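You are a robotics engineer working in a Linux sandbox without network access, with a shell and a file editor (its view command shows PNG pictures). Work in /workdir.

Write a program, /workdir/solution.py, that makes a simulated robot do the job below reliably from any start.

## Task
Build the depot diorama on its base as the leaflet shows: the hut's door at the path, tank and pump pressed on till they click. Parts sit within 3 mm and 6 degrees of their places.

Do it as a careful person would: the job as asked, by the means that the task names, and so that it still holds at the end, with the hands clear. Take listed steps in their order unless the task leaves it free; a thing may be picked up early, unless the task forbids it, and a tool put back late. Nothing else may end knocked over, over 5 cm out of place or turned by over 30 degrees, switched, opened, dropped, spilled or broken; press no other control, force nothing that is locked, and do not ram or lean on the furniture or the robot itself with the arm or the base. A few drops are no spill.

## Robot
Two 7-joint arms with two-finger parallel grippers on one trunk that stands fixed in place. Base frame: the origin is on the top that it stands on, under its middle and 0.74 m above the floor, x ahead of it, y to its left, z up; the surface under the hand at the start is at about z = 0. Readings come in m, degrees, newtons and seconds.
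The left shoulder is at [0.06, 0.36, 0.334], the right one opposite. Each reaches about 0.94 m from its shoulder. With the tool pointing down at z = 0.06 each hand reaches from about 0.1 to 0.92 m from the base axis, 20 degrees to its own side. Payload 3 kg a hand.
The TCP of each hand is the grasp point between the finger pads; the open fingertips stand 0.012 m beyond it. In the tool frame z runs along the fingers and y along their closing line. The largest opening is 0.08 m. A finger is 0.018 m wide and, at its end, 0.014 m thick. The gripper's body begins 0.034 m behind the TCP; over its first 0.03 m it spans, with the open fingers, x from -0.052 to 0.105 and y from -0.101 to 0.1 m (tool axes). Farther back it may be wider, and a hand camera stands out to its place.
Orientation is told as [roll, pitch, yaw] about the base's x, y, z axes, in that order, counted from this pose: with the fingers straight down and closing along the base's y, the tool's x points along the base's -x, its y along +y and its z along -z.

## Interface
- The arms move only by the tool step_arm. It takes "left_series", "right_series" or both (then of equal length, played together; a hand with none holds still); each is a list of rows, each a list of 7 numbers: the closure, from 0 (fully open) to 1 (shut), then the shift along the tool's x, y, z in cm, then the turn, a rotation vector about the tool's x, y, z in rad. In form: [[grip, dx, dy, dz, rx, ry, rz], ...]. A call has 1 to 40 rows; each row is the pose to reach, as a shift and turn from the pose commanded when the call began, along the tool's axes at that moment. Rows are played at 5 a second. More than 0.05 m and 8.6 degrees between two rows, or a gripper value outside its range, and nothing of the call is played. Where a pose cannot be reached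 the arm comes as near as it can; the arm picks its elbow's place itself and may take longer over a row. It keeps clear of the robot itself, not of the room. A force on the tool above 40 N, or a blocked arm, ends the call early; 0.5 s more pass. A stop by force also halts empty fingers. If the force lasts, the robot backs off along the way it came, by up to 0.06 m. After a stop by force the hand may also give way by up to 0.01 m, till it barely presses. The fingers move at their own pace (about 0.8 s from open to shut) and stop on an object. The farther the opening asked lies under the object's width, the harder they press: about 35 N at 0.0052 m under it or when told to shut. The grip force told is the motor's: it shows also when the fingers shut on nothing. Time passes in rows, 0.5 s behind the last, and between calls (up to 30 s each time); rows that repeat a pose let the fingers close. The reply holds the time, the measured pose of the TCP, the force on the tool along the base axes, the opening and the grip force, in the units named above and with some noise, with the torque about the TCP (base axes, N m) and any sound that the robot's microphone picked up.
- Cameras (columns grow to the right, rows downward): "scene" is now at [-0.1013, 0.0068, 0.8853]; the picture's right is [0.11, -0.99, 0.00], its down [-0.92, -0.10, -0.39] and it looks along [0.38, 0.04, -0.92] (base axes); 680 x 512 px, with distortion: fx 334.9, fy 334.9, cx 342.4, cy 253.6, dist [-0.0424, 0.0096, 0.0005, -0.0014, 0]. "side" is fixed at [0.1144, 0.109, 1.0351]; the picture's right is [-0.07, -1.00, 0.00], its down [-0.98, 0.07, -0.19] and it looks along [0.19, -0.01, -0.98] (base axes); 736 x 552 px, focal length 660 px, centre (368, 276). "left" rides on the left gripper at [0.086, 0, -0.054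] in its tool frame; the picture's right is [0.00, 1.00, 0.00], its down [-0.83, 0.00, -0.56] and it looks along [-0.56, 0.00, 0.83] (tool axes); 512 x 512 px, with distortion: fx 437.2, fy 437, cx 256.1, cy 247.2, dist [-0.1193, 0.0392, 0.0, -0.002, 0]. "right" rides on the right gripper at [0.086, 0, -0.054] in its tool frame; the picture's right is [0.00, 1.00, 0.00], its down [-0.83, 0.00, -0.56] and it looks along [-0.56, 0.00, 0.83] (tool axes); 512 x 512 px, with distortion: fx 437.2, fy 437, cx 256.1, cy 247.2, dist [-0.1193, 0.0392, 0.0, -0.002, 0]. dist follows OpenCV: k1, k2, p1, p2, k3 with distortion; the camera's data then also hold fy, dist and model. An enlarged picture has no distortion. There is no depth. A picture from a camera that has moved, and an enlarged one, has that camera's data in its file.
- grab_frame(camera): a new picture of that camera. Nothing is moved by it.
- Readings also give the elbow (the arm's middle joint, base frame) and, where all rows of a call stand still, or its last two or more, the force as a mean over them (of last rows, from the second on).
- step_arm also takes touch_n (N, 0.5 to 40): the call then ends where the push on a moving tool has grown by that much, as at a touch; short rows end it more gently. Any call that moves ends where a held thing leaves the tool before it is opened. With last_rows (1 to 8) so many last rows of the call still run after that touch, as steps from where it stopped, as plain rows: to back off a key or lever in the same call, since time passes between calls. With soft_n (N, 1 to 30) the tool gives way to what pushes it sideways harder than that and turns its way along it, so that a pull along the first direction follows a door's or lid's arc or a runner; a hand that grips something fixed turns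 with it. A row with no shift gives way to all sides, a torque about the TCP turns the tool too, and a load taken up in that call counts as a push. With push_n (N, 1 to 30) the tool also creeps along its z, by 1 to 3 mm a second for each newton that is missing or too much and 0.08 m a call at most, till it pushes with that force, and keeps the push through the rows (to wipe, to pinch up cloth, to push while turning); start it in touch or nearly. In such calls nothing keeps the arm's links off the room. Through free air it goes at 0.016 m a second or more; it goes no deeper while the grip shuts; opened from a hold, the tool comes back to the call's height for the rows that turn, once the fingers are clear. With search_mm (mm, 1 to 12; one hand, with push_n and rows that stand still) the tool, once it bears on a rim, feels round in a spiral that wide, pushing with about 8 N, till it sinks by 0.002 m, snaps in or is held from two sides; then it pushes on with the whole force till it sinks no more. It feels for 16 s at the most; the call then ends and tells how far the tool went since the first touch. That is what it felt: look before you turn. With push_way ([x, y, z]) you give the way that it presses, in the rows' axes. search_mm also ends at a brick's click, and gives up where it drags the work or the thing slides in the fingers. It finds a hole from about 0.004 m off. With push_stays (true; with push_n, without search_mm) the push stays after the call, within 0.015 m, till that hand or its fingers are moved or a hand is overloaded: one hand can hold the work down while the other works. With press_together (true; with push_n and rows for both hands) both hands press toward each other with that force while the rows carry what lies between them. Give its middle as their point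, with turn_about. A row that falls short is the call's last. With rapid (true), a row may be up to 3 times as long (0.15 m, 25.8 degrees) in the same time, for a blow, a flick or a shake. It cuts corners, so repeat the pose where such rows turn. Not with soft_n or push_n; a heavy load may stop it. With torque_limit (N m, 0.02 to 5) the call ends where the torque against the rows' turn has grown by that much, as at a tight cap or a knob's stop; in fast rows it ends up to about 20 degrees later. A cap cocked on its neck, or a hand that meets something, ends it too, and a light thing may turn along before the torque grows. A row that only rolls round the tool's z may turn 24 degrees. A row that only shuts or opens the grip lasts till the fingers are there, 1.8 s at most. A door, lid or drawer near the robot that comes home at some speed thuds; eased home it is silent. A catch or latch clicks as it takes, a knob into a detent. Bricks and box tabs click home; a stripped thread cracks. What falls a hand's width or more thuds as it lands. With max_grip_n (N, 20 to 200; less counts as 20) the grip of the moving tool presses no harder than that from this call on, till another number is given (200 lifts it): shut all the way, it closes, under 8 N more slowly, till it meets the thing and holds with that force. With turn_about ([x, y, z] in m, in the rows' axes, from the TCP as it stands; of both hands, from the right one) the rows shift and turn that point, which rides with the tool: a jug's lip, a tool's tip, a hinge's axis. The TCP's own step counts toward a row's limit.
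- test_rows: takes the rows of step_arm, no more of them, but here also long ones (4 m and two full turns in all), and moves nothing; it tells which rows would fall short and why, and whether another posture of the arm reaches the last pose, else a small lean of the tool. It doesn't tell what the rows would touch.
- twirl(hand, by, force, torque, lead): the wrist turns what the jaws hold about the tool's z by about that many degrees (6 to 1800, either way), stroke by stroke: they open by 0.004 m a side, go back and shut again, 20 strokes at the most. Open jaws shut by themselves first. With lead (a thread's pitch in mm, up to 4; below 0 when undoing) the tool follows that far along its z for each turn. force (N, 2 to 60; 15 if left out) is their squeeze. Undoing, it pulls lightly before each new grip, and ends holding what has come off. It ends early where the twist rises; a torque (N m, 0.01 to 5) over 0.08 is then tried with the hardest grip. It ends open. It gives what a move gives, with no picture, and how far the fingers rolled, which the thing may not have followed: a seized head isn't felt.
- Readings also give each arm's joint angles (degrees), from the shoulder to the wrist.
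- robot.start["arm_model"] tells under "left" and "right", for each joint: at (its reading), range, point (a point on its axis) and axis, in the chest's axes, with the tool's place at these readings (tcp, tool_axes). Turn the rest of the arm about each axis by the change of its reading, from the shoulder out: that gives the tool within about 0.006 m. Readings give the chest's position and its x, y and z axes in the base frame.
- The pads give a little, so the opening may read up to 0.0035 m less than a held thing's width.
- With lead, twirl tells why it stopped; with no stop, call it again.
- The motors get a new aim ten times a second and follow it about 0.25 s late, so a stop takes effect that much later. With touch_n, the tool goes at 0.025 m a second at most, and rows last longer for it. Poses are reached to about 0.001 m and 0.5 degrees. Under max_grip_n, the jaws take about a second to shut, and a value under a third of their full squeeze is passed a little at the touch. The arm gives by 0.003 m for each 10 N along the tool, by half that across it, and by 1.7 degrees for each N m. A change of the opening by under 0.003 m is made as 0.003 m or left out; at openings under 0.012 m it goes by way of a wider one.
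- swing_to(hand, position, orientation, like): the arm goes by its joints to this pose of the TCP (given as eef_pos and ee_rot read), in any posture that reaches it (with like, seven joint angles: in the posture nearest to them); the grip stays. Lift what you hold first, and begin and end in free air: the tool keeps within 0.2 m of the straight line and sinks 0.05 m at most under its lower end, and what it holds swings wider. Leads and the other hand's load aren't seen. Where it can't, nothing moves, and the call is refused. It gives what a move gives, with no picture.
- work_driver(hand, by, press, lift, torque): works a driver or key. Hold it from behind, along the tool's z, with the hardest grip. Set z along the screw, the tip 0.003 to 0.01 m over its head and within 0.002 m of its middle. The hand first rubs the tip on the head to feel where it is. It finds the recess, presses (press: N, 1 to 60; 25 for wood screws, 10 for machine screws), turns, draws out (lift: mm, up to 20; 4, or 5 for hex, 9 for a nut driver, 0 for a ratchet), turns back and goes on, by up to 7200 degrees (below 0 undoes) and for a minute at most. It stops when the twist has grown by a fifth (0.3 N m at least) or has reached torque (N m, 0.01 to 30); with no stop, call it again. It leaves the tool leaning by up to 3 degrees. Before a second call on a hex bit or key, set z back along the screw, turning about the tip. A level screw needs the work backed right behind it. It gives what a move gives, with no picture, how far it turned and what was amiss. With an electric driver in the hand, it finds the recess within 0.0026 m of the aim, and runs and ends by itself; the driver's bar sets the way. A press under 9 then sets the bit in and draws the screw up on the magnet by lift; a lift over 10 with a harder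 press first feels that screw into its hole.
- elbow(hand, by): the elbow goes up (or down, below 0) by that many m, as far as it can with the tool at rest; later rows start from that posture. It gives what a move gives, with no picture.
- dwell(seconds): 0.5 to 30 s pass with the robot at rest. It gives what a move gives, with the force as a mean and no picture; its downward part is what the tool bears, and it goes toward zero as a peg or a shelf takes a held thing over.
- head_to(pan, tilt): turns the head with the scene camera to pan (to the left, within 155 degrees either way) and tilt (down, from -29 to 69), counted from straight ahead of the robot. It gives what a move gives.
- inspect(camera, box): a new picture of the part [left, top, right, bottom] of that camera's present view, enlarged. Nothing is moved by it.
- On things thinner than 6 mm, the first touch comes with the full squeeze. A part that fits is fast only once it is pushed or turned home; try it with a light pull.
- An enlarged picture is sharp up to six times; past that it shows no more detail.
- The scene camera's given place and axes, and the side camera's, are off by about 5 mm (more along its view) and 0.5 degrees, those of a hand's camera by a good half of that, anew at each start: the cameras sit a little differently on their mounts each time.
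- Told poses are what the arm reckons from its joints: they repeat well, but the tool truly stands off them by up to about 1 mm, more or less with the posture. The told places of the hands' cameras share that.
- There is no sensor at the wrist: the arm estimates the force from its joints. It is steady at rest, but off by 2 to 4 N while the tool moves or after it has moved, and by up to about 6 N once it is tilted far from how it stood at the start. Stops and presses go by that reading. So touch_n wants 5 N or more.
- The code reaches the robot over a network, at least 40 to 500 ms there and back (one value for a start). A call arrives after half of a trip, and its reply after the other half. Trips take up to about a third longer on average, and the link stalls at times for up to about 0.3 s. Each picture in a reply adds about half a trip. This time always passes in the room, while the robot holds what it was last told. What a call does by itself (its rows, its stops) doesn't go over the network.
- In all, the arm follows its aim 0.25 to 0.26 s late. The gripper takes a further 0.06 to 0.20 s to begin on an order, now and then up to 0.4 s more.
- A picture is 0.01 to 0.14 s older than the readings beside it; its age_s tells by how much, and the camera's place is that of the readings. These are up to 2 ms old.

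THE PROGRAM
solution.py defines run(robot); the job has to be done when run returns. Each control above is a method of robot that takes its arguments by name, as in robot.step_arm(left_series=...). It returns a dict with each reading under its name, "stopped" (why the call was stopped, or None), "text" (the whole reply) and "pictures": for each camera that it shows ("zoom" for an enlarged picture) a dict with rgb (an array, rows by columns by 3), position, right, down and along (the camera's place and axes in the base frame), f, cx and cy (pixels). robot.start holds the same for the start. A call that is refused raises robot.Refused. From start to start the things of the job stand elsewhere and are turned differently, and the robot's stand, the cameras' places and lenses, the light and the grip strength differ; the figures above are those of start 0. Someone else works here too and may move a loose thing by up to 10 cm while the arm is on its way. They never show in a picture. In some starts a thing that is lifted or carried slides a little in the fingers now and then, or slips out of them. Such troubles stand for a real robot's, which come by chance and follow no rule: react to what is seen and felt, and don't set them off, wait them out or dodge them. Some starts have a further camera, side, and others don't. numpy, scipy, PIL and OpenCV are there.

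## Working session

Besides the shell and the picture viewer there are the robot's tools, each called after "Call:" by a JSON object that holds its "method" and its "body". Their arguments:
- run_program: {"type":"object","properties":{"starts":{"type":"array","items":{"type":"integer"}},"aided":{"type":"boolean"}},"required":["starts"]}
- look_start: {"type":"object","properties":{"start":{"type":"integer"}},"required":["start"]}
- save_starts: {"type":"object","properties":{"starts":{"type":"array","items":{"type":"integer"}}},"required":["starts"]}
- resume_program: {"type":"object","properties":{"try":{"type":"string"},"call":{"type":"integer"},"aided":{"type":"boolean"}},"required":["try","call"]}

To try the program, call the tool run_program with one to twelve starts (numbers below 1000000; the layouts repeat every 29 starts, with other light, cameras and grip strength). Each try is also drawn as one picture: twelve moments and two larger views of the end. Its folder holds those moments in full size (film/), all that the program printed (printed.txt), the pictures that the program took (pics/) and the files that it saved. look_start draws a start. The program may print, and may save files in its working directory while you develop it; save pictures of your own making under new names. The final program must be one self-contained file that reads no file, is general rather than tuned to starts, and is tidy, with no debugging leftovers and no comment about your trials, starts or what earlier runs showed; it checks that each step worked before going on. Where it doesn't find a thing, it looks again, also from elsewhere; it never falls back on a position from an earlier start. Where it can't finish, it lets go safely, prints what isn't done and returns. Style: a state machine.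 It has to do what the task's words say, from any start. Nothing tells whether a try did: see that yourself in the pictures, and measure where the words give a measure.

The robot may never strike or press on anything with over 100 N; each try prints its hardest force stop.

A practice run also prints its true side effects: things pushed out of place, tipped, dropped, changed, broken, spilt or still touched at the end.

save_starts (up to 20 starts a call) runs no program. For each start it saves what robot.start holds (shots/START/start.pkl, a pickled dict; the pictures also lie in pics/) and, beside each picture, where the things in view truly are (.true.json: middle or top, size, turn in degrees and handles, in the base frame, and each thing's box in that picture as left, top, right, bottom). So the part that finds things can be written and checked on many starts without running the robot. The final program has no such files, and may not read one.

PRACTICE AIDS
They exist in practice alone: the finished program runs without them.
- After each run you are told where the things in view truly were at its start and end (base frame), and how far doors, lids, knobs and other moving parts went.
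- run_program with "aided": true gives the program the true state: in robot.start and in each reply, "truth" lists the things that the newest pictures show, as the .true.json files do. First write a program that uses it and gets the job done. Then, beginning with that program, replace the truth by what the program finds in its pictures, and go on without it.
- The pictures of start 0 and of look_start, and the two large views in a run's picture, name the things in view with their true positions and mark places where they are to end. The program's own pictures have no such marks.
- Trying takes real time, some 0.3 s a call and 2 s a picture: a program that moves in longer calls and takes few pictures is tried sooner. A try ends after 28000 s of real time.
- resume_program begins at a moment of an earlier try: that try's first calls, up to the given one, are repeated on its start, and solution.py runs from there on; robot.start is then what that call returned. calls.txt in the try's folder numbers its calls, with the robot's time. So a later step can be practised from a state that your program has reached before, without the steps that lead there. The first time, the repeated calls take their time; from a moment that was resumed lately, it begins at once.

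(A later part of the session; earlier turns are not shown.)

```bash
cd /workdir && cat src/c_vision.py src/d_arm.py
```

```text
# ------------------------------------------------------------------ pictures

def tone(rgb):
    """Log brightness and two colour coordinates."""
    r, g, b = np.moveaxis(np.log(np.maximum(rgb, 0) + 8), -1, 0)
    return np.stack([(r + g + b) / 3, r - g, (r + g) / 2 - b], -1)


def unlike(seen, wanted, bright_slack=0.45):
    """How far seen tones are from wanted ones, as a sum of squares."""
    strength = np.hypot(wanted[..., 1], wanted[..., 2]) + 1e-6
    a, b = wanted[..., 1] / strength, wanted[..., 2] / strength
    d = seen - wanted
    return ((d[..., 0] / bright_slack) ** 2
            + ((d[..., 1] * a + d[..., 2] * b) / (0.07 + 0.3 * strength)) ** 2
            + ((d[..., 1] * b - d[..., 2] * a) / (0.06 + 0.08 * strength)) ** 2)


class View:
    """A picture without distortion, with its camera's pose and colour balance."""

    def __init__(self, picture, correction=np.eye(4), gain=1.0):
        self.picture = picture
        self.f, self.middle = picture['f'], np.array([picture['cx'], picture['cy']])
        rgb = np.asarray(picture['rgb'])
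        self.size = np.array(rgb.shape[1::-1])
        if picture.get('dist') is not None:
            lens = np.array([[self.f, 0, self.middle[0]], [0, picture.get('fy', self.f), self.middle[1]], [0, 0, 1]])
            ideal = lens.copy()
            ideal[1, 1] = self.f
            rgb = cv2.undistort(rgb, lens, np.asarray(picture['dist'], float), None, ideal)
        self.rgb = rgb
        axes = np.array([picture['right'], picture['down'], picture['along']]).T
        self.told = frame(Rotation.from_matrix(axes).as_matrix(), picture['position'])
        self.pose = self.told @ correction
        self.balance(gain)

    def balance(self, gain):
        self.image = cv2.GaussianBlur((self.rgb * gain).astype(np.float32), (0, 0), 0.7)
        self._tones = None

    @property
    def eye(self):
        return self.pose[:3, 3]

    @property
    def tones(self):
        if self._tones is None:
            self._tones = tone(self.image)
        return self._tones

    def project(self, points):
        p = (np.asarray(points) - self.eye) @ self.pose[:3, :3]
        return p[..., :2] / np.maximum(p[..., 2:], 1e-3) * self.f + self.middle

    def rays(self, pixels):
        d = (np.asarray(pixels, float) - self.middle) / self.f
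        return unit(np.concatenate([d, np.ones_like(d[..., :1])], -1) @ self.pose[:3, :3].T)

    def on_level(self, pixels, z):
        rays = self.rays(pixels)
        return self.eye + rays * ((z - self.eye[2]) / np.minimum(rays[..., 2:], -1e-3))

    def shows(self, points, border=4):
        pixels = self.project(points)
        return np.all((pixels >= border) & (pixels <= self.size - 1 - border), -1)

    def pixel_size(self, point):
        return np.linalg.norm(point - self.eye) / self.f

    def sample(self, pixels):
        pixels = pixels.astype(np.float32)
        return cv2.remap(self.image, pixels[..., 0], pixels[..., 1], cv2.INTER_LINEAR,
                         borderMode=cv2.BORDER_REPLICATE)


def trace(bodies, eye, rays):
    """What the rays meet first among (solid, pose) bodies: body, depth, material, normal."""
    depth, body = np.full(len(rays), np.inf), np.full(len(rays), -1)
    material, normal = np.zeros(len(rays), int), np.tile(Z, (len(rays), 1))
    for k, (solid, pose) in enumerate(bodies):
        i, d, m, n = solid.cast(apply(inverse(pose), eye), rays @ pose[:3, :3])
        nearer = d < depth[i]
        i = i[nearer]
        body[i], depth[i], material[i], normal[i] = k, d[nearer], m[nearer], n[nearer] @ pose[:3, :3].T
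    return body, depth, material, normal


def shaded(material, normal):
    return tone(ALBEDO[material] * np.interp(normal[:, 2], (-1, 0, 1), (0.35, 0.58, 1))[:, None])


class Outline:
    """Points on the edges that a body should show in a view, and the edges found near them."""

    def __init__(self, view, solid, pose, around, count):
        self.view = view
        eye = apply(inverse(pose), view.eye)
        facing = np.einsum('ijk,ik->ij', solid.edge_normals, eye - solid.edges[:, 0]) > 0
        sharp = np.einsum('ij,ij->i', solid.edge_normals[:, 0], solid.edge_normals[:, 1]) < 0.75
        edges = solid.edges[(facing[:, 0] != facing[:, 1]) | (facing[:, 0] & sharp)]
        ends = view.project(apply(pose, edges))
        inside = np.clip(ends, 0, view.size)
        run = ends[:, 1] - ends[:, 0]
        step = max(3.0, np.linalg.norm(inside[:, 1] - inside[:, 0], axis=1).sum() / (3 * count))
        length = np.minimum(np.linalg.norm(run, axis=1), 3000)
        marks = np.diff(np.floor(np.r_[0, np.cumsum(length)] / step)).astype(int)
        edge = np.repeat(np.arange(len(edges)), marks)
        share = (np.arange(len(edge)) - np.repeat(np.cumsum(marks) - marks, marks) + 0.5) / marks[edge]
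        points = edges[edge, 0] + share[:, None] * (edges[edge, 1] - edges[edge, 0])
        keep = view.shows(apply(pose, points))
        points, across = points[keep], unit(run[edge[keep]]) @ [[0, 1], [-1, 0]]

        bodies = [(solid, pose)] + list(around)
        offsets = apply(pose, points) - view.eye
        keep = trace(bodies, view.eye, unit(offsets))[1] > np.linalg.norm(offsets, axis=1) - 0.2 * MM
        points, across = points[keep], across[keep]
        pixels = view.project(apply(pose, points))
        sides = np.vstack([pixels - 1.6 * across, pixels + 1.6 * across])
        body, _, material, normal = trace(bodies, view.eye, view.rays(sides))
        own, tones = (body == 0).reshape(2, -1), shaded(material, normal).reshape(2, -1, 3)
        contrast = np.linalg.norm((tones[1] - tones[0]) * [1, 2, 2], axis=1)
        keep = own.any(0) & ((contrast > 0.25) | ~own.all(0))
        self.points, self.across, self.pixels = points[keep], across[keep], pixels[keep]
        self.own, self.tones = own[:, keep], tones[:, keep]
        self.weight = np.clip(contrast[keep] / 0.4, 0.3, 1)
        self.scale = view.pixel_size(apply(pose, solid.centre))

    def search(self, reach):
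        """Keeps, for each point, the best few edges within reach (pixels) across it."""
        steps = np.arange(-reach - 4, reach + 5)
        line = self.view.sample(self.pixels[:, None] + steps[:, None] * self.across[:, None])
        rise = (line[:, 2:] - line[:, :-2])[:, 2:-2]
        level = rise.mean(-1, keepdims=True)
        rise = np.sqrt(level[..., 0] ** 2 + 1.5 * ((rise - level) ** 2).sum(-1))
        before, at, after = rise[:, :-2], rise[:, 1:-1], rise[:, 2:]
        place = steps[4:-4] + np.clip((after - before) / (2 * (2 * at - before - after) + 1e-6), -0.5, 0.5)
        tones = tone(line)
        sides = np.array([tones[:, 2:-6], tones[:, 6:-2]])
        seen = (sides[1] - sides[0]) * [1, 2, 2]
        strength = np.linalg.norm(seen, axis=-1)
        agree = np.einsum('ijk,ik->ij', unit(seen), unit((self.tones[1] - self.tones[0]) * [1, 2, 2]))
        wrong = unlike(sides, self.tones[:, :, None])
        wrong = np.where(self.own[:, :, None], wrong, np.minimum(wrong, 6) * 0.4).sum(0)
        merit = ((at >= before) & (at > after)) * np.clip((strength - 0.05) / 0.15, 0, 1)
        merit = merit * np.clip(0.7 + 0.6 * agree, 0.25, 1) / (1 + (wrong / 9) ** 2)
        best = np.argsort(-merit, axis=1)[:, :4]
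        self.merit = np.take_along_axis(merit, best, 1)
        self.found = np.take_along_axis(place, best, 1) + (self.pixels * self.across).sum(1)[:, None]

    def misses(self, pose):
        return self.found - (self.view.project(apply(pose, self.points)) * self.across).sum(1)[:, None]

    def slopes(self, pose, pivot):
        """How the points move across their edges with a shift, and a turn about the pivot."""
        points, rot = apply(pose, self.points), self.view.pose[:3, :3]
        p = (points - self.view.eye) @ rot
        pull = np.c_[self.across, -(self.across * p[:, :2]).sum(1) / p[:, 2]] * (self.view.f / p[:, 2:]) @ rot.T
        return np.c_[pull, np.cross(points - pivot, pull)]


class Fit:
    """A pose found in pictures. Its information matrix is for shifts, and turns about the body's centre."""

    def __init__(self, pose, quality=0.0, information=None, points=0):
        self.pose, self.quality, self.points = pose, quality, points
        self.information = np.zeros((6, 6)) if information is None else information


def leeway(sideways, up, tilt, spin):
    """The information matrix of a pose known to so many mm and degrees."""
    return np.diag(1 / np.r_[np.array([sideways, sideways, up]) * MM, np.radians([tilt, tilt, spin])] ** 2)


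def offset_from(pose, start, centre):
    return np.r_[apply(pose, centre) - apply(start, centre),
                 cv2.Rodrigues(pose[:3, :3] @ start[:3, :3].T)[0].ravel()]


def nudged(pose, change, centre):
    return shift(*change[:3]) @ about(apply(pose, centre), from_twist(np.r_[0, 0, 0, change[3:]])) @ pose


def fit_pose(solid, start, views, around, reach, prior, anchor=None, count=300, slack=0.0):
    """Moves a body from start till its edges lie on those of the views.

    reach is how far off it may be (m); prior is what is known of its pose beside the views, about
    anchor; slack is how truly the model renders its outline (m).
    """
    pose, anchor = start, start if anchor is None else anchor
    for span in (reach, reach / 3, 0):
        outlines = [o for o in (Outline(v, solid, pose, around, count) for v in views) if len(o.points) > 4]
        if not outlines:
            return Fit(start)
        for o in outlines:
            o.search(int(np.clip(max(span, 2 * slack) / o.scale + 3, 4, 90)))
        for width in np.geomspace(0.6, 0.04, 9):
            information, pull, matched = np.zeros((6, 6)), np.zeros(6), 0.0
            for o in outlines:
                sigma = max(0.7, width * span / o.scale, slack / o.scale)
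                miss = o.misses(pose)
                like = o.merit * np.exp(-0.5 * (miss / sigma) ** 2)
                total = like.sum(1)
                weight = o.weight * total / (total + 0.2) / sigma ** 2 * min(1, 60 / len(total))
                slopes = o.slopes(pose, apply(pose, solid.centre))
                information += (slopes.T * weight) @ slopes
                pull += slopes.T @ (weight * (like * miss).sum(1) / (total + 1e-9))
                tight = max(1.3, (0.25 * MM + slack) / o.scale)
                matched += o.weight @ (o.merit * np.exp(-0.5 * (miss / tight) ** 2)).max(1)
            change = np.linalg.solve(information + prior, pull - prior @ offset_from(pose, anchor, solid.centre))
            pose = nudged(pose, change, solid.centre)
    return Fit(pose, matched / sum(o.weight.sum() for o in outlines), information,
               sum(len(o.points) for o in outlines))
# ---------------------------------------------------------- the robot's body

DOWN = np.diag([-1.0, 1.0, -1.0])
UPPER_ARM, ELBOW_SET, FOREARM, WRIST_SET, TOOL_LENGTH = 0.316, 0.0825, 0.384, 0.088, 0.207
LINKS = ((0, 0, 0), (0, 0, -90), (0, UPPER_ARM, 90), (ELBOW_SET, 0, 90),
         (-ELBOW_SET, FOREARM, -90), (0, 0, 90), (WRIST_SET, 0, 90))
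LINK_FRAMES = [turn(X, twist) @ shift(a, 0, d) for a, d, twist in LINKS]
FLANGE = shift(z=TOOL_LENGTH) @ turn(Z, 180)

# Balls that cover the robot: link (0 the stand, 8 the tool), centre and radius in mm.
BALLS = np.array(
    [(0, x, y, z, r) for x, y, z, r in ((0, 0, -290, 76), (0, 0, -230, 66), (-60, 0, -270, 72),
                                        (-110, 45, -300, 52), (-110, -45, -300, 52))]
    + [(1, 0, 0, -175, 59), (1, 0, -15, -125, 59), (1, 0, -45, -65, 59), (1, 0, -75, 0, 60), (1, 0, -25, 0, 58),
       (2, 0, 0, 25, 58), (2, 0, 0, 75, 60), (2, 0, -65, 45, 59), (2, 0, -120, 15, 59), (2, 0, -170, 0, 58),
       (3, 0, 0, -100, 58), (3, 35, 25, -50, 58), (3, 82, 60, 0, 55), (3, 82, 15, 0, 53),
       (4, 0, 0, 15, 53), (4, 0, 0, 60, 55), (4, -45, 45, 30, 58), (4, -82, 95, 0, 58),
       (5, 0, 0, -235, 58), (5, 0, 30, -195, 50), (5, 0, 68, -150, 36), (5, 0, 85, -110, 31),
       (5, 0, 90, -65, 34), (5, 0, 82, 0, 52), (5, 0, 40, 0, 48),
       (6, 0, 0, 5, 49), (6, 45, 5, 0, 47), (6, 88, 35, 0, 48), (6, 88, -15, 0, 46),
       (8, 0, 0, -138, 48), (8, 0, -62, -132, 30)]
    + [(8, 0, y, z, 28) for y in (-80, -40, 0, 40, 80) for z in (-55, -90)]
    + [(8, -39, 0, -64, 27), (8, 93, 0, -68, 23), (8, 55, 0, -86, 18)], float)
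BALL_LINK, BALL_AT, BALL_SIZE = BALLS[:, 0].astype(int), BALLS[:, 1:4] * MM, BALLS[:, 4] * MM
HAND_BALLS = (BALL_LINK == 8) & (BALL_AT[:, 2] > -0.11)
BALL_PAIRS = np.array([(i, j) for i, j in itertools.combinations(range(len(BALLS)), 2)
                       if (BALL_LINK[i] <= 2 and BALL_LINK[j] >= 5 and (BALL_LINK[j] > 5 or BALL_AT[j, 2] > -0.16))
                       or (BALL_LINK[i] == 5 and HAND_BALLS[j])])

# Boxes that cover the hand, as low and high corners in the tool's frame.
HAND_BOXES = np.array([((-22, -102, -65), (22, 102, -34)), ((-31, -104, -115), (31, 104, -65)),
                       ((-53, -18, -83), (-22, 18, -45)), ((74, -16, -86), (111, 16, -51)),
                       ((28, -8, -102), (80, 8, -70)), ((-45, -45, -170), (45, 45, -108))]) * MM
FINGER_BOXES = np.array([((-9, 0, -9), (9, 14.5, 12)), ((-10, 7, -18), (10, 21, -9)),
                         ((-10.5, 11, -35), (10.5, 27, -18))]) * MM


def hand_boxes(narrow, wide):
    """The hand with the room that its fingers sweep between two openings."""
    finger = FINGER_BOXES + np.array([[0, narrow / 2, 0], [0, wide / 2, 0]])
    mirrored = finger * [1, -1, 1]
    mirrored[:, :, 1] = mirrored[:, ::-1, 1].copy()
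    return np.vstack([HAND_BOXES, finger, mirrored])


def box_corners(boxes):
    return np.vstack([block(*box.T) for box in boxes])


def box_distances(boxes, points):
    """For each box, how near the nearest point is; below 0 inside."""
    if not len(points):
        return np.full(len(boxes), 1.0)
    beyond = np.abs(points.T[None] - boxes.mean(1)[:, :, None]) - (boxes[:, 1] - boxes[:, 0])[:, :, None] / 2
    outside = np.maximum(beyond, 0)
    return (np.sqrt((outside * outside).sum(1)) + np.minimum(beyond.max(1), 0)).min(1)


def hand_bodies(tool, opening):
    """The hand as its own camera sees it."""
    return [(FINGER, tool @ turn(Z, side) @ shift(y=opening / 2)) for side in (0, 180)] + [(PALM, tool)]


def signed_angle(a, b, axis):
    return np.arctan2((np.cross(a, b) * axis).sum(-1), (a * b).sum(-1))


class Arm:
    """Kinematics of one arm. Postures are in radians, counted alike for both arms."""

    def __init__(self, hand, start):
        model = start['arm_model'][hand]
        self.shoulder = np.array(start['chest position']) + model['point'][0]
        side = model['axis'][0][2]
        self.sign = np.array([side, 1, side, -1, side, -1, side])
        self.zero = np.radians([0, 0, 0, 0, 0, 180, 0])
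        self.low, self.high = np.sort(self.posture(np.transpose(model['range'])), axis=0)
        self.ball_at = BALL_AT * np.where(np.isin(BALL_LINK, (2, 4, 6))[:, None], (1, 1, side), (1, side, 1))

    def posture(self, reading):
        return np.radians(reading) * self.sign + self.zero

    def reading(self, posture):
        return np.degrees((posture - self.zero) * self.sign)

    def frames(self, postures):
        postures = np.atleast_2d(postures)
        chain = [np.tile(frame(at=self.shoulder), (len(postures), 1, 1))]
        for link, angle in zip(LINK_FRAMES, postures.T):
            joint = np.tile(np.eye(4), (len(postures), 1, 1))
            joint[:, 0, 0] = joint[:, 1, 1] = np.cos(angle)
            joint[:, 1, 0] = np.sin(angle)
            joint[:, 0, 1] = -joint[:, 1, 0]
            chain.append(chain[-1] @ (link @ joint))
        return np.stack(chain + [chain[-1] @ FLANGE], 1)

    def tool(self, posture):
        return self.frames(posture)[0, -1]

    def balls(self, frames):
        links = frames[:, BALL_LINK]
        return np.einsum('nbij,bj->nbi', links[..., :3, :3], self.ball_at) + links[..., :3, 3]

    def spare(self, postures):
        """How far the joints are from their stops, at the least."""
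        return np.minimum(postures - self.low, self.high - postures).min(-1)

    def solve(self, tool, step=8.0):
        """Postures that reach a pose, for every so many degrees of the last joint."""
        last = np.tile(np.arange(self.low[6] + 0.05, self.high[6], np.radians(step)), 2)
        branch = np.repeat([-1.0, 1.0], len(last) // 2)
        along = tool[:3, 2]
        out = -np.outer(np.cos(last), tool[:3, 0]) + np.outer(np.sin(last), tool[:3, 1])
        axis6 = np.cross(out, -along)
        line = tool[:3, 3] - TOOL_LENGTH * along - WRIST_SET * out - self.shoulder
        span = np.linalg.norm(line, axis=1)
        line /= span[:, None]
        upper, lower = np.hypot(UPPER_ARM, ELBOW_SET), np.hypot(FOREARM, ELBOW_SET)
        with np.errstate(invalid='ignore', divide='ignore'):
            at_shoulder = np.arccos((upper ** 2 + span ** 2 - lower ** 2) / (2 * upper * span))
            at_wrist = np.arccos((lower ** 2 + span ** 2 - upper ** 2) / (2 * lower * span))
            lean3 = (at_shoulder + np.arctan2(ELBOW_SET, UPPER_ARM))[:, None]
            lean5 = (at_wrist + np.arctan2(ELBOW_SET, FOREARM))[:, None]
            share = (axis6 * line).sum(1, keepdims=True)
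            swivel = branch[:, None] * np.arccos(share / np.sqrt(1 - share ** 2) / np.tan(lean5))
        u = unit(axis6 - share * line)
        elbow = np.cos(swivel) * u + np.sin(swivel) * np.cross(line, u)
        axis3 = np.cos(lean3) * line + np.sin(lean3) * elbow
        axis5 = np.cos(lean5) * line - np.sin(lean5) * elbow
        axis4 = np.cross(line, elbow)
        postures = []
        for side in (1, -1):
            first = np.arctan2(side * axis3[:, 1], side * axis3[:, 0])
            axis2 = np.c_[-np.sin(first), np.cos(first), np.zeros(len(first))]
            postures.append(np.c_[first, side * np.arccos(np.clip(axis3[:, 2], -1, 1)),
                                  signed_angle(axis2, -axis4, axis3), -(lean3 + lean5),
                                  signed_angle(axis4, axis6, axis5),
                                  (signed_angle(axis5, -along, axis6) + 0.5) % (2 * np.pi) - 0.5, last])
        postures = np.vstack(postures)
        postures = postures[np.isfinite(postures).all(1)]
        return postures[self.spare(postures) > 0.02]

    def follow(self, posture, tools):
        """The postures along which the arm passes these poses from a posture, or None."""
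        passed = []
        for tool in tools:
            before = posture
            for _ in range(12):
                frames = self.frames(posture)[0]
                error = offset_from(tool, frames[-1], np.zeros(3))
                if np.abs(error).max() < 1e-4:
                    break
                axes = frames[1:8, :3, 2]
                jacobian = np.c_[np.cross(axes, frames[-1, :3, 3] - frames[1:8, :3, 3]), axes].T
                ease = np.clip(np.minimum(posture - self.low, self.high - posture) / 0.25, 0.02, 1) ** 2
                step = ease * (jacobian.T @ np.linalg.solve((jacobian * ease) @ jacobian.T + 1e-6 * np.eye(6), error))
                posture = np.clip(posture + step, self.low, self.high)
            else:
                return None
            if np.abs(posture - before).max() > 0.5:
                return None
            passed.append(posture)
        return np.array(passed)


def own_room(balls):
    """The least gap between the parts of one arm that could meet."""
    i, j = BALL_PAIRS.T
    return (np.linalg.norm(balls[:, i] - balls[:, j], axis=-1) - BALL_SIZE[i] - BALL_SIZE[j]).min(1)
```

```bash
cd /workdir && cat dev/build.py dev/viz.py dev/t_fit.py dev/xlib.py dev/x_fine.py dev/mont.py dev/ba.py; cat runs/008_start0/printed.txt | head -80; ls runs/008_start0 runs/007_start0 | head -150
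```

```text
import glob,sys
def build(out='solution.py',extra=None):
    s='\n\n'.join(open(f).read().rstrip('\n')+'\n' for f in sorted(glob.glob('/workdir/src/*.py')))
    if extra: s+='\n\n'+open(extra).read()
    open(out,'w').write(s)
if __name__=='__main__':
    build('/workdir/dev/sol.py')
    if len(sys.argv)>1: build('/workdir/solution.py',None if sys.argv[1]=='final' else sys.argv[1])
import sys; sys.path.insert(0,'/workdir/dev')
from sol import *
import pickle,time
from mont import mont
np.set_printoptions(precision=2,suppress=True,linewidth=170)
def draw(view,solid,pose,around=(),im=None,gain=1.25,slack=0):
    im=np.clip(view.image[...,::-1]*gain,0,255).astype(np.uint8).copy() if im is None else im
    o=Outline(view,solid,pose,around,600)
    if len(o.points)>0:
        o.search(6);ok=(o.merit*np.exp(-.5*(o.misses(pose)/max(1.3,(.00025+slack)/o.scale))**2)).max(1)>.35
        for p,k in zip(o.pixels,ok): cv2.circle(im,tuple((p*16).round().astype(int)),14,(0,255,0) if k else (0,0,255),-1,cv2.LINE_AA,4)
    return im
def show(P):
    return f"{(P[:3,3]*1000).round(2)} rpy{Rotation.from_matrix(P[:3,:3]).as_euler('xyz',degrees=True).round(2)}"
KIND={'diorama base':'base','hut roof':'roof','stove pipe':'pipe','tower trestle':'trestle','telegraph pole':'pole','fir tree':'tree','picket fence':'fence','water tank':'tank','fuel pump':'pump','diorama leaflet':'leaflet','yard parts board':'yard board','hut parts board':'hut board','door wall':'door wall','end wall':'end wall','window wall':'window wall'}
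def upright(t):
    k=KIND[t['name']];return frame(at=t['centre'])@turn(Z,t['yaw'])@shift(0,0,-t['size'][2]/2)
from viz import *
import glob
he,vo=pickle.load(open('dev/ba.pkl','rb'))
def V(f):
    cam,p,r=pickle.load(open(f,'rb'));return View(p,from_twist(he[int(cam=='right')]),128/np.array([128,126,120.]))
T0=pickle.load(open('dev/truth0.pkl','rb'))[0]
W={}
for t in T0:
    k=KIND[t['name']];W[k+'2' if k in W else k]=(SOLIDS[k],upright(t))
W['hut board']=(SOLIDS['hut board'],shift(.332,.425)@turn(Z,-94))
W['pump']=(SOLIDS['pump'],shift(.045,-.116,.0095)@turn(Z,-76)@turn(Y,91)@shift(0,0,-.0255))
W['pipe']=(SOLIDS['pipe'],shift(.491,-.18,.011)@turn(Z,160)@turn(Y,71)@shift(0,0,-.0205))
R='runs/007_start0/'
F={'base':'rbase0_?','roof':'roof?','pipe':'pipe?','trestle':'trestle?','pole':'pole?','tree':'tree?','fence2':'fence?','tank':'tank?','pump':'pump?','yard board':'yard?f','hut board':'walls?','door wall':'door?','window wall':'window?','end wall':'end?'}
if __name__=='__main__':
  ims=[]
  for k in (sys.argv[1:] or F):
    vs=[V(f) for f in sorted(glob.glob(R+F[k]+'.pkl'))];around=[b for n,b in W.items() if n!=k]+[(TABLE,np.eye(4))]
    t=time.time();sl=.001 if k=='tree' else 0;f=fit_pose(*W[k],vs,around,.004,leeway(5,3,3,5),slack=sl);t=time.time()-t
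    print(k,len(vs),f'q{f.quality:.2f} n{f.points} {t:.2f}s',show(f.pose));W[k]=(W[k][0],f.pose)
    i={'roof':2,'pipe':1,'trestle':1,'fence2':0,'pump':1,'hut board':3,'door wall':3,'window wall':1}.get(k,0)
    ims.append(draw(vs[i],*W[k],around,slack=sl))
  pickle.dump({k:v[1] for k,v in W.items()},open('dev/W0.pkl','wb'))
  mont(ims[:12],'/tmp/m1.png',4,480)
import numpy as np, cv2, pickle
from scipy.spatial.transform import Rotation as Rot
R0=np.diag([-1.,1,-1])
def T(R=np.eye(3),p=(0,0,0)):
    M=np.eye(4);M[:3,:3]=R;M[:3,3]=p;return M
def pose(r,h): return T(Rot.from_euler('xyz',r[h+'_ee_rot'],degrees=True).as_matrix()@R0,r[h+'_eef_pos'])
def unit(v): v=np.array(v,float);return v/np.linalg.norm(v)
al=unit([-0.5618,0,0.8273]); CAM=T(np.array([[0,1,0],np.cross(al,[0,1,0]),al]).T,[0.086,0,-0.054])
def view(target,dist,az,el):
    az,el=np.radians([az,el])
    a=np.array([np.cos(az)*np.cos(el),np.sin(az)*np.cos(el),-np.sin(el)])
    rt=np.array([-np.sin(az),np.cos(az),0])
    return a,rt
def look(target,dist,az,el,flip=False):
    """camera looks along azimuth az, el degrees below the horizon"""
    a,rt=view(target,dist,az,el)
    if flip: rt=-rt
    C=T(np.array([rt,np.cross(a,rt),a]).T,np.array(target)-dist*a)
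    return C@np.linalg.inv(CAM)
def project(pic,P):
    P=np.atleast_2d(P)-pic['position']
    x=P@pic['right']/(P@pic['along']);y=P@pic['down']/(P@pic['along'])
    if 'dist' in pic:
        k1,k2,p1,p2,k3=pic['dist'];r2=x*x+y*y;k=1+k1*r2+k2*r2*r2+k3*r2**3
        x,y=x*k+2*p1*x*y+p2*(r2+2*x*x),y*k+p1*(r2+2*y*y)+2*p2*x*y
    return np.c_[x*pic['f']+pic['cx'],y*pic.get('fy',pic['f'])+pic['cy']]
class X:
    def __init__(s,robot): s.robot=robot;s.r=robot.start;s.log=[]
    def swing(s,h,M,like=None):
        e=Rot.from_matrix(M[:3,:3]@R0).as_euler('xyz',degrees=True)
        kw={} if like is None else dict(like=list(map(float,like)))
        try: s.r=s.robot.swing_to(hand=h,position=M[:3,3].tolist(),orientation=e.tolist(),**kw)
        except s.robot.Refused as ex: print('refused',h,M[:3,3].round(3),e.round(),ex);return False
        if s.r['stopped']: print('stopped',s.r['stopped'])
        s.log.append({k:v for k,v in s.r.items() if k not in('pictures','text')})
        return True
    def shot(s,cam,tag,P=None,size=None):
        if P is None:
            r=s.robot.grab_frame(camera=cam);pic=r['pictures'][cam];s.last=pic
        else:
            pic=s.last;c=project(pic,P)[0];d=(np.array(P)-pic['position'])@pic['along'];w=size/2/d*pic['f'];H,W=pic['rgb'].shape[:2];h=w*H/W
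            c=np.clip(c,[w,h],[W-w,H-h])
            r=s.robot.inspect(camera=cam,box=[int(c[0]-w),int(c[1]-h),int(c[0]+w),int(c[1]+h)]);pic=r['pictures']['zoom']
        cv2.imwrite(tag+'.png',pic['rgb'][...,::-1])
        pickle.dump((cam,pic,{k:v for k,v in s.r.items() if k not in('pictures','text')}),open(tag+'.pkl','wb'))
        return pic
def run(robot):
    st=robot.start
    def P(r,h='left'): return frame(Rotation.from_euler('xyz',r[h+'_ee_rot'],degrees=True).as_matrix()@DOWN,r[h+'_eef_pos'])
    a=Arm('left',st)
    M=frame(DOWN,[0.36,0.2,0.2]);S=a.solve(M);S=S[np.argsort(-a.spare(S))]
    r=robot.swing_to(hand='right',position=[0.35,-0.45,0.35],orientation=[0,0,0])
    for q in (S[0],S[len(S)//2]):
        r=robot.swing_to(hand='left',position=M[:3,3].tolist(),orientation=[0,0,0],like=a.reading(q).tolist())
        print('like',a.reading(q).round(),'got',r['left_joint angles'],r['left_eef_pos'],r['left_ee_rot'],r['clock'])
    r=robot.dwell(seconds=1);print(r['left_eef_pos'],r['left_ee_rot'],r['left_mean force'])
    for d in ([.01,0,0],[.01,0,0],[.01,0,0],[.02,0,0],[-.02,0,0],[-.02,0,0],[.05,0,0],[0,.02,0],[0,.02,0],[0,-.02,0],[0,-.05,0],[0,0,.03],[0,0,-.03],[0,0,0],[0,0,0],[0,0,0],[2,0,0],[0,0,0],[-2,0,0],[0,0,0]):
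        r=robot.step_arm(left_series=[[0,*d,0,0,0]]);print(d,r['left_eef_pos'],r['left_ee_rot'],r['left_force'],r['left_joint angles'],r['clock'])
    for w in (.002,.002,-.002,-.002):
        r=robot.step_arm(left_series=[[0,0,0,0,0,0,w]]*2);print(w,r['left_eef_pos'],r['left_ee_rot'])
    r=robot.test_rows(left_series=[[0,0,0,2,0,0,0],[0,0,0,-90,0,0,0]]);print(r)
    # touch the base beside the pin with shut fingers
    r=robot.swing_to(hand='left',position=[0.31,0.07,0.12],orientation=[0,0,0])
    r=robot.step_arm(left_series=[[1,0,0,z,0,0,0] for z in (2,4,6,7,7)]);print(r['left_eef_pos'],r['left_force'])
    for i in range(2):
        r=robot.step_arm(left_series=[[1,0,0,z,0,0,0] for z in np.arange(1,16)*.15],touch_n=5);print(r['stopped'],r['left_eef_pos'],r['left_force'],r['clock'])
        r=robot.dwell(seconds=.5);print(r['left_eef_pos'],r['left_mean force'])
        r=robot.step_arm(left_series=[[1,0,0,0,0,0,0]]*2);print(r['left_eef_pos'],r['left_mean force'])
        r=robot.step_arm(left_series=[[1,0,0,-1,0,0,0]]*2);print(r['left_eef_pos'],r['left_force'])
    r=robot.step_arm(left_series=[[1,0,0,.8,0,0,0]]*2)
    r=robot.step_arm(left_series=[[1,0,0,0,0,0,0]]*10,push_n=10);print(r['text'][:700])
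    r=robot.step_arm(left_series=[[1,x,0,0,0,0,0] for x in (.1,.2,.3,.4,.4,.4)]);print(r['left_eef_pos'],r['left_force'])
    r=robot.step_arm(left_series=[[1,0,0,-4,0,0,0]]*2);print(r['left_eef_pos'],r['left_force'])
import sys,cv2,numpy as np
def mont(files,out,cols=3,w=660,label=True):
    ims=[]
    for f in files:
        im=cv2.imread(f) if isinstance(f,str) else f
        h=int(im.shape[0]*w/im.shape[1])
        im=cv2.resize(im,(w,h),interpolation=cv2.INTER_AREA if w<im.shape[1] else cv2.INTER_CUBIC)
        if label and isinstance(f,str): cv2.putText(im,f[-34:],(3,14),0,0.45,(0,255,255),1)
        ims.append(im)
    H=max(i.shape[0] for i in ims)
    ims=[np.pad(i,((0,H-i.shape[0]),(0,0),(0,0))) for i in ims]
    while len(ims)%cols: ims.append(np.zeros_like(ims[0]))
    cv2.imwrite(out,np.vstack([np.hstack(ims[i:i+cols]) for i in range(0,len(ims),cols)]))
if __name__=='__main__':
    mont(sys.argv[4:],sys.argv[1],int(sys.argv[2]),int(sys.argv[3]))
import sys; sys.path.insert(0,'dev')
from xlib import *
import glob
from scipy.optimize import least_squares
def Rz(a): return Rot.from_euler('z',a,degrees=True).as_matrix()
B=T(Rz(-98),[0.341,0.143,0.0])
files=sorted(glob.glob('runs/005_start0/base?_?.pkl')+glob.glob('runs/007_start0/rbase?_?.pkl'))
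def Cof(p): return T(Rot.from_matrix(np.array([p['right'],p['down'],p['along']]).T).as_matrix(),p['position'])
def back(p,uv,z,C=None):
    C=Cof(p) if C is None else C
    d=np.c_[(uv[:,0]-p['cx'])/p['f'],(uv[:,1]-p['cy'])/p['f'],np.ones(len(uv))]@C[:3,:3].T
    return C[:3,3]+d*((z-C[2,3])/d[:,2])[:,None]
if __name__=='__main__':
  obs=[]
  for f in files:
    cam,p,r=pickle.load(open(f,'rb'))
    g=cv2.GaussianBlur(p['rgb'][...,0].astype(np.float32),(0,0),0.7)
    bg=cv2.medianBlur(p['rgb'][...,0],5); bg=cv2.morphologyEx(bg,cv2.MORPH_CLOSE,cv2.getStructuringElement(cv2.MORPH_ELLIPSE,(45,45))).astype(np.float32)
    m=(g<0.66*bg).astype(np.uint8)
    for c in cv2.findContours(m,cv2.RETR_EXTERNAL,cv2.CHAIN_APPROX_NONE)[0]:
        if len(c)<30 or len(c)>160: continue
        W=back(p,c[:,0].astype(float),0.022); L=(W-B[:3,3])@B[:3,:3]
        (cx,cy),(a,b),_=cv2.fitEllipse((L[:,:2]*1000).astype(np.float32))
        if abs(a/b-1)<0.2 and 5<a<13 and abs(cx)<135 and abs(cy)<100:
            e=cv2.fitEllipse(c); obs.append((f,cam,e[0],cx,cy,(a+b)/2))
  A=np.array([o[3:] for o in obs]); cl=[];lab=[]
  for a in A:
    for i,c in enumerate(cl):
        if np.hypot(*(a[:2]-c[:2]))<9: lab.append(i);break
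    else: cl.append(a);lab.append(len(cl)-1)
  lab=np.array(lab)
  keep=[i for i in range(len(cl)) if (lab==i).sum()>6]
  obs=[(o,keep.index(l)) for o,l in zip(obs,lab) if l in keep]
  views=sorted({o[0][:-6] for o,l in obs}); pics={f:pickle.load(open(f,'rb'))[1] for f in files}
  P0=np.array([B[:3,:3]@np.r_[A[lab==i,:2].mean(0)/1000,0.022]+B[:3,3] for i in keep])
  def D(v): return T(Rot.from_rotvec(v[3:]).as_matrix(),v[:3])
  def unpack(x): return x[:12].reshape(2,6),x[12:12+6*len(views)].reshape(-1,6),x[12+6*len(views):].reshape(-1,3)
  def res(x):
    he,vo,P=unpack(x);out=[]
    for o,l in obs:
        p=pics[o[0]];C=Cof(p)@D(vo[views.index(o[0][:-6])])@D(he[int(o[1]=='right')]);q=C[:3,:3].T@(P[l]-C[:3,3])
        out+=[(q[0]/q[2]*p['f']+p['cx']-o[2][0])/.5,(q[1]/q[2]*p['f']+p['cy']-o[2][1])/.5]
    return np.r_[out,(vo/[4e-4,4e-4,4e-4,1e-3,1e-3,1e-3]).ravel(),(he/[3e-3,3e-3,3e-3,6e-3,6e-3,6e-3]).ravel()]
  s=least_squares(res,np.r_[np.zeros(12+6*len(views)),P0.ravel()],loss='soft_l1',x_scale=1e-3)
  he,vo,P=unpack(s.x);np.set_printoptions(precision=2,suppress=True)
  print(he*1000,'\nview sd',vo.std(0)*1000,'px',np.median(abs(s.fun[:2*len(obs)]))*.5)
  for i,k in enumerate(keep): print((P[i]-B[:3,3])@B[:3,:3]*1000,A[lab==k,2].mean().round(2),(lab==k).sum())
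  pickle.dump((he,dict(zip(views,vo))),open('dev/ba.pkl','wb'))
like [-83.  70. 106. 159. -68.  77.  76.] got [-83.6, 67.5, 106.5, 158.9, -66.7, 74.9, 75.5] [0.3604, 0.1999, 0.2001] [0.1, 0.0, 0.0] 6.1
like [ 69. -32. -47. 164. -33.  45.  52.] got [66.0, -30.5, -43.4, 164.0, -30.9, 43.3, 50.3] [0.3596, 0.2001, 0.2] [0.1, -0.3, 0.0] 11.7
[0.3596, 0.2002, 0.2] [0.1, -0.2, 0.0] [0.59, -1.44, 2.01]
[0.01, 0, 0] [0.3596, 0.2002, 0.2] [0.1, -0.2, 0.0] [0.6, -1.4, 1.9] [66.0, -30.5, -43.4, 164.0, -30.8, 43.3, 50.2] 14.2
[0.01, 0, 0] [0.3596, 0.2002, 0.2] [0.1, -0.2, 0.0] [0.5, -1.6, 2.0] [66.0, -30.5, -43.4, 164.0, -30.8, 43.3, 50.2] 15.0
[0.01, 0, 0] [0.3596, 0.2002, 0.2] [0.1, -0.2, 0.0] [0.6, -1.4, 2.1] [66.0, -30.5, -43.4, 164.0, -30.8, 43.3, 50.2] 15.9
[0.02, 0, 0] [0.3596, 0.2002, 0.2] [0.1, -0.2, 0.0] [0.5, -1.5, 2.0] [66.0, -30.5, -43.4, 164.0, -30.8, 43.3, 50.2] 16.7
[-0.02, 0, 0] [0.3596, 0.2002, 0.2] [0.1, -0.2, 0.0] [0.6, -1.5, 2.0] [66.0, -30.5, -43.4, 164.0, -30.8, 43.3, 50.2] 17.6
[-0.02, 0, 0] [0.3596, 0.2002, 0.2] [0.1, -0.2, 0.0] [0.6, -1.4, 2.1] [66.0, -30.5, -43.4, 164.0, -30.8, 43.3, 50.2] 18.4
[0.05, 0, 0] [0.3596, 0.2002, 0.2] [0.1, -0.2, 0.0] [0.7, -1.4, 2.0] [66.0, -30.5, -43.4, 164.0, -30.8, 43.3, 50.2] 19.2
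[0, 0.02, 0] [0.3596, 0.2002, 0.2] [0.1, -0.2, 0.0] [0.6, -1.3, 2.1] [66.0, -30.5, -43.4, 164.0, -30.8, 43.3, 50.2] 20.1
[0, 0.02, 0] [0.3596, 0.2002, 0.2] [0.1, -0.2, 0.0] [0.6, -1.4, 2.0] [66.0, -30.5, -43.4, 164.0, -30.8, 43.3, 50.2] 20.9
[0, -0.02, 0] [0.3596, 0.2002, 0.2] [0.1, -0.2, 0.0] [0.5, -1.5, 2.1] [66.0, -30.5, -43.4, 164.0, -30.8, 43.3, 50.2] 21.8
[0, -0.05, 0] [0.3596, 0.2002, 0.2] [0.1, -0.2, 0.0] [0.6, -1.4, 2.1] [66.0, -30.5, -43.4, 164.0, -30.8, 43.3, 50.2] 22.6
[0, 0, 0.03] [0.3596, 0.2002, 0.2] [0.1, -0.2, 0.0] [0.6, -1.3, 2.1] [66.0, -30.5, -43.4, 164.0, -30.8, 43.3, 50.2] 23.4
[0, 0, -0.03] [0.3596, 0.2002, 0.2] [0.1, -0.2, 0.0] [0.7, -1.3, 2.1] [66.0, -30.5, -43.4, 164.0, -30.8, 43.3, 50.2] 24.3
[0, 0, 0] [0.3596, 0.2002, 0.2] [0.1, -0.2, 0.0] [0.6, -1.5, 2.0] [66.0, -30.5, -43.4, 164.0, -30.8, 43.3, 50.2] 25.1
[0, 0, 0] [0.3596, 0.2002, 0.2] [0.1, -0.2, 0.0] [0.7, -1.4, 2.1] [66.0, -30.5, -43.4, 164.0, -30.8, 43.3, 50.2] 26.0
[0, 0, 0] [0.3596, 0.2002, 0.2] [0.1, -0.2, 0.0] [0.6, -1.3, 2.0] [66.0, -30.5, -43.4, 164.0, -30.8, 43.3, 50.2] 26.8
[2, 0, 0] [0.3394, 0.1995, 0.1995] [0.1, -0.3, 0.0] [1.8, -2.1, 1.8] [64.3, -33.7, -40.7, 166.9, -31.6, 44.3, 52.4] 27.7
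[0, 0, 0] [0.3396, 0.1993, 0.1997] [0.1, -0.2, 0.0] [1.9, -2.2, 1.7] [64.4, -33.7, -40.7, 166.8, -31.5, 44.3, 52.3] 28.5
[-2, 0, 0] [0.3594, 0.1999, 0.1998] [0.1, -0.2, -0.1] [-2.3, -1.0, 2.6] [65.5, -30.3, -42.8, 164.0, -30.2, 43.2, 49.8] 29.4
[0, 0, 0] [0.3592, 0.2, 0.1999] [0.1, -0.3, 0.0] [-2.3, -0.9, 2.7] [65.4, -30.3, -42.7, 164.1, -30.3, 43.2, 49.9] 30.2
0.002 [0.3592, 0.2, 0.1999] [0.1, -0.2, 0.0]
0.002 [0.3592, 0.2, 0.1999] [0.1, -0.2, 0.0]
-0.002 [0.3591, 0.2, 0.1999] [0.1, -0.2, 0.0]
-0.002 [0.3591, 0.2, 0.1999] [0.1, -0.2, 0.0]
{'stopped': None, 'text': 'left hand would fall short: row 2 (row 2: the arm is stretched; short by 0.3 m and 0.0 degrees; no clear posture reaches the last pose from here)', 'left hand would fall short': 'row 2 (row 2: the arm is stretched; short by 0.3 m and 0.0 degrees; no clear posture reaches the last pose from here)', 'pictures': {}}
[0.3099, 0.0705, 0.0499] [0.3, -1.5, 3.6]
stopped in row 12 (left hand): the force on the tool changed by as much as was asked; the commanded pose now lies on the row's line, as far along as the tool got [0.3099, 0.0701, 0.0363] [-0.5, -0.7, 3.0] 41.1
[0.3099, 0.07, 0.0363] [-0.5, -0.64, 3.15]
[0.3099, 0.07, 0.0363] [-0.49, -0.79, 3.01]
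[0.31, 0.07, 0.0466] [-1.3, -1.3, 1.0]
stopped in row 9 (left hand): the force on the tool changed by as much as was asked; the commanded pose now lies on the row's line, as far along as the tool got [0.3102, 0.07, 0.0363] [-2.3, -1.1, 4.1] 46.8
[0.3103, 0.0699, 0.0363] [-2.38, -1.04, 4.35]
[0.3103, 0.0699, 0.0363] [-2.32, -1.07, 4.28]
[0.3102, 0.0698, 0.0457] [-2.5, -1.3, 1.1]
clock: 53.7
left_eef_pos: [0.31, 0.0699, 0.0362]
left_ee_rot: [-0.1, -0.1, 0.2]
left_force: [-3.1, 0.0, 9.1]
left_mean force: [-2.92, -0.1, 8.64]
left_torque: [0.2, -0.03, 0.05]
left_opening: 0.0
left_grasp_force: 25.1
left_joint angles: [56.6, 16.3, -4.8, 156.9, 11.2, 7.0, 41.2]
left_elbow: [0.1579, 0.2241, 0.614]
right_eef_pos: [0.3495, -0.4502, 0.3499]
right_ee_rot: [-0.1, 0.0, 0.2]
right_force: [-1.3, 0.2, 1.6]
right_mean force: [-1.23, 0.12, 1.64]
right_torque: [0.02, -0.02, -0.09]
right_opening: 0.08
right_grasp_force: 0.1
right_joint angles: [-19.7, -46.8, 2.2, 156.8, 1.6, 70.0, -19.0]
right_elbow: [-0.103, -0.2979, 0.6099]
left joints allow a turn about the tool's z of: [310.0, -120.
[0.308, 0.07, 0.0363] [3.3, 0.8, 7.8]
[0.3059, 0.07, 0.0737] [-0.9, -3.3, 1.6]
runs/007_start0:
calls.txt
door0.pkl
door0.png
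door1.pkl
door1.png
door2.pkl
door2.png
door3.pkl
door3.png
door4.pkl
door4.png
door5.pkl
door5.png
end0.pkl
end0.png
end1.pkl
end1.png
end2.pkl
end2.png
end3.pkl
end3.png
end4.pkl
end4.png
end5.pkl
end5.png
fence0.pkl
fence0.png
fence0f.pkl
fence0f.png
fence1.pkl
fence1.png
fence1f.pkl
fence1f.png
fence2.pkl
fence2.png
fence2f.pkl
fence2f.png
fence3.pkl
fence3.png
fence3f.pkl
fence3f.png
fence4.pkl
fence4.png
fence4f.pkl
fence4f.png
film
film.png
hand0.pkl
hand0.png
hand0z.pkl
hand0z.png
hand1.pkl
hand1.png
hand1z.pkl
hand1z.png
hand2.pkl
hand2.png
hand2z.pkl
hand2z.png
hand3.pkl
hand3.png
hand3z.pkl
hand3z.png
pics
pipe0.pkl
pipe0.png
pipe0f.pkl
pipe0f.png
pipe1.pkl
pipe1.png
pipe1f.pkl
pipe1f.png
pipe2.pkl
pipe2.png
pipe2f.pkl
pipe2f.png
pole0.pkl
pole0.png
pole0f.pkl
pole0f.png
pole1.pkl
pole1.png
pole1f.pkl
pole1f.png
pole2.pkl
pole2.png
pole2f.pkl
pole2f.png
pole3.pkl
pole3.png
pole3f.pkl
pole3f.png
printed.txt
pump1.pkl
pump1.png
pump1f.pkl
pump1f.png
pump2.pkl
pump2.png
pump2f.pkl
pump2f.png
rbase0.pkl
rbase0.png
rbase0_0.pkl
rbase0_0.png
rbase0_1.pkl
rbase0_1.png
rbase0_2.pkl
rbase0_2.png
rbase0_3.pkl
rbase0_3.png
rbase1.pkl
rbase1.png
rbase1_0.pkl
rbase1_0.png
rbase1_1.pkl
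rbase1_1.png
rbase1_2.pkl
rbase1_2.png
rbase1_3.pkl
rbase1_3.png
rbase2.pkl
rbase2.png
rbase2_0.pkl
rbase2_0.png
rbase2_1.pkl
rbase2_1.png
rbase2_2.pkl
rbase2_2.png
rbase2_3.pkl
rbase2_3.png
rbase3.pkl
rbase3.png
rbase3_0.pkl
rbase3_0.png
rbase3_1.pkl
rbase3_1.png
rbase3_2.pkl
rbase3_2.png
rbase3_3.pkl
rbase3_3.png
rbase4.pkl
rbase4.png
rbase4_0.pkl
rbase4_0.png
rbase4_1.pkl
rbase4_1.png
rbase4_2.pkl
rbase4_2.png
```

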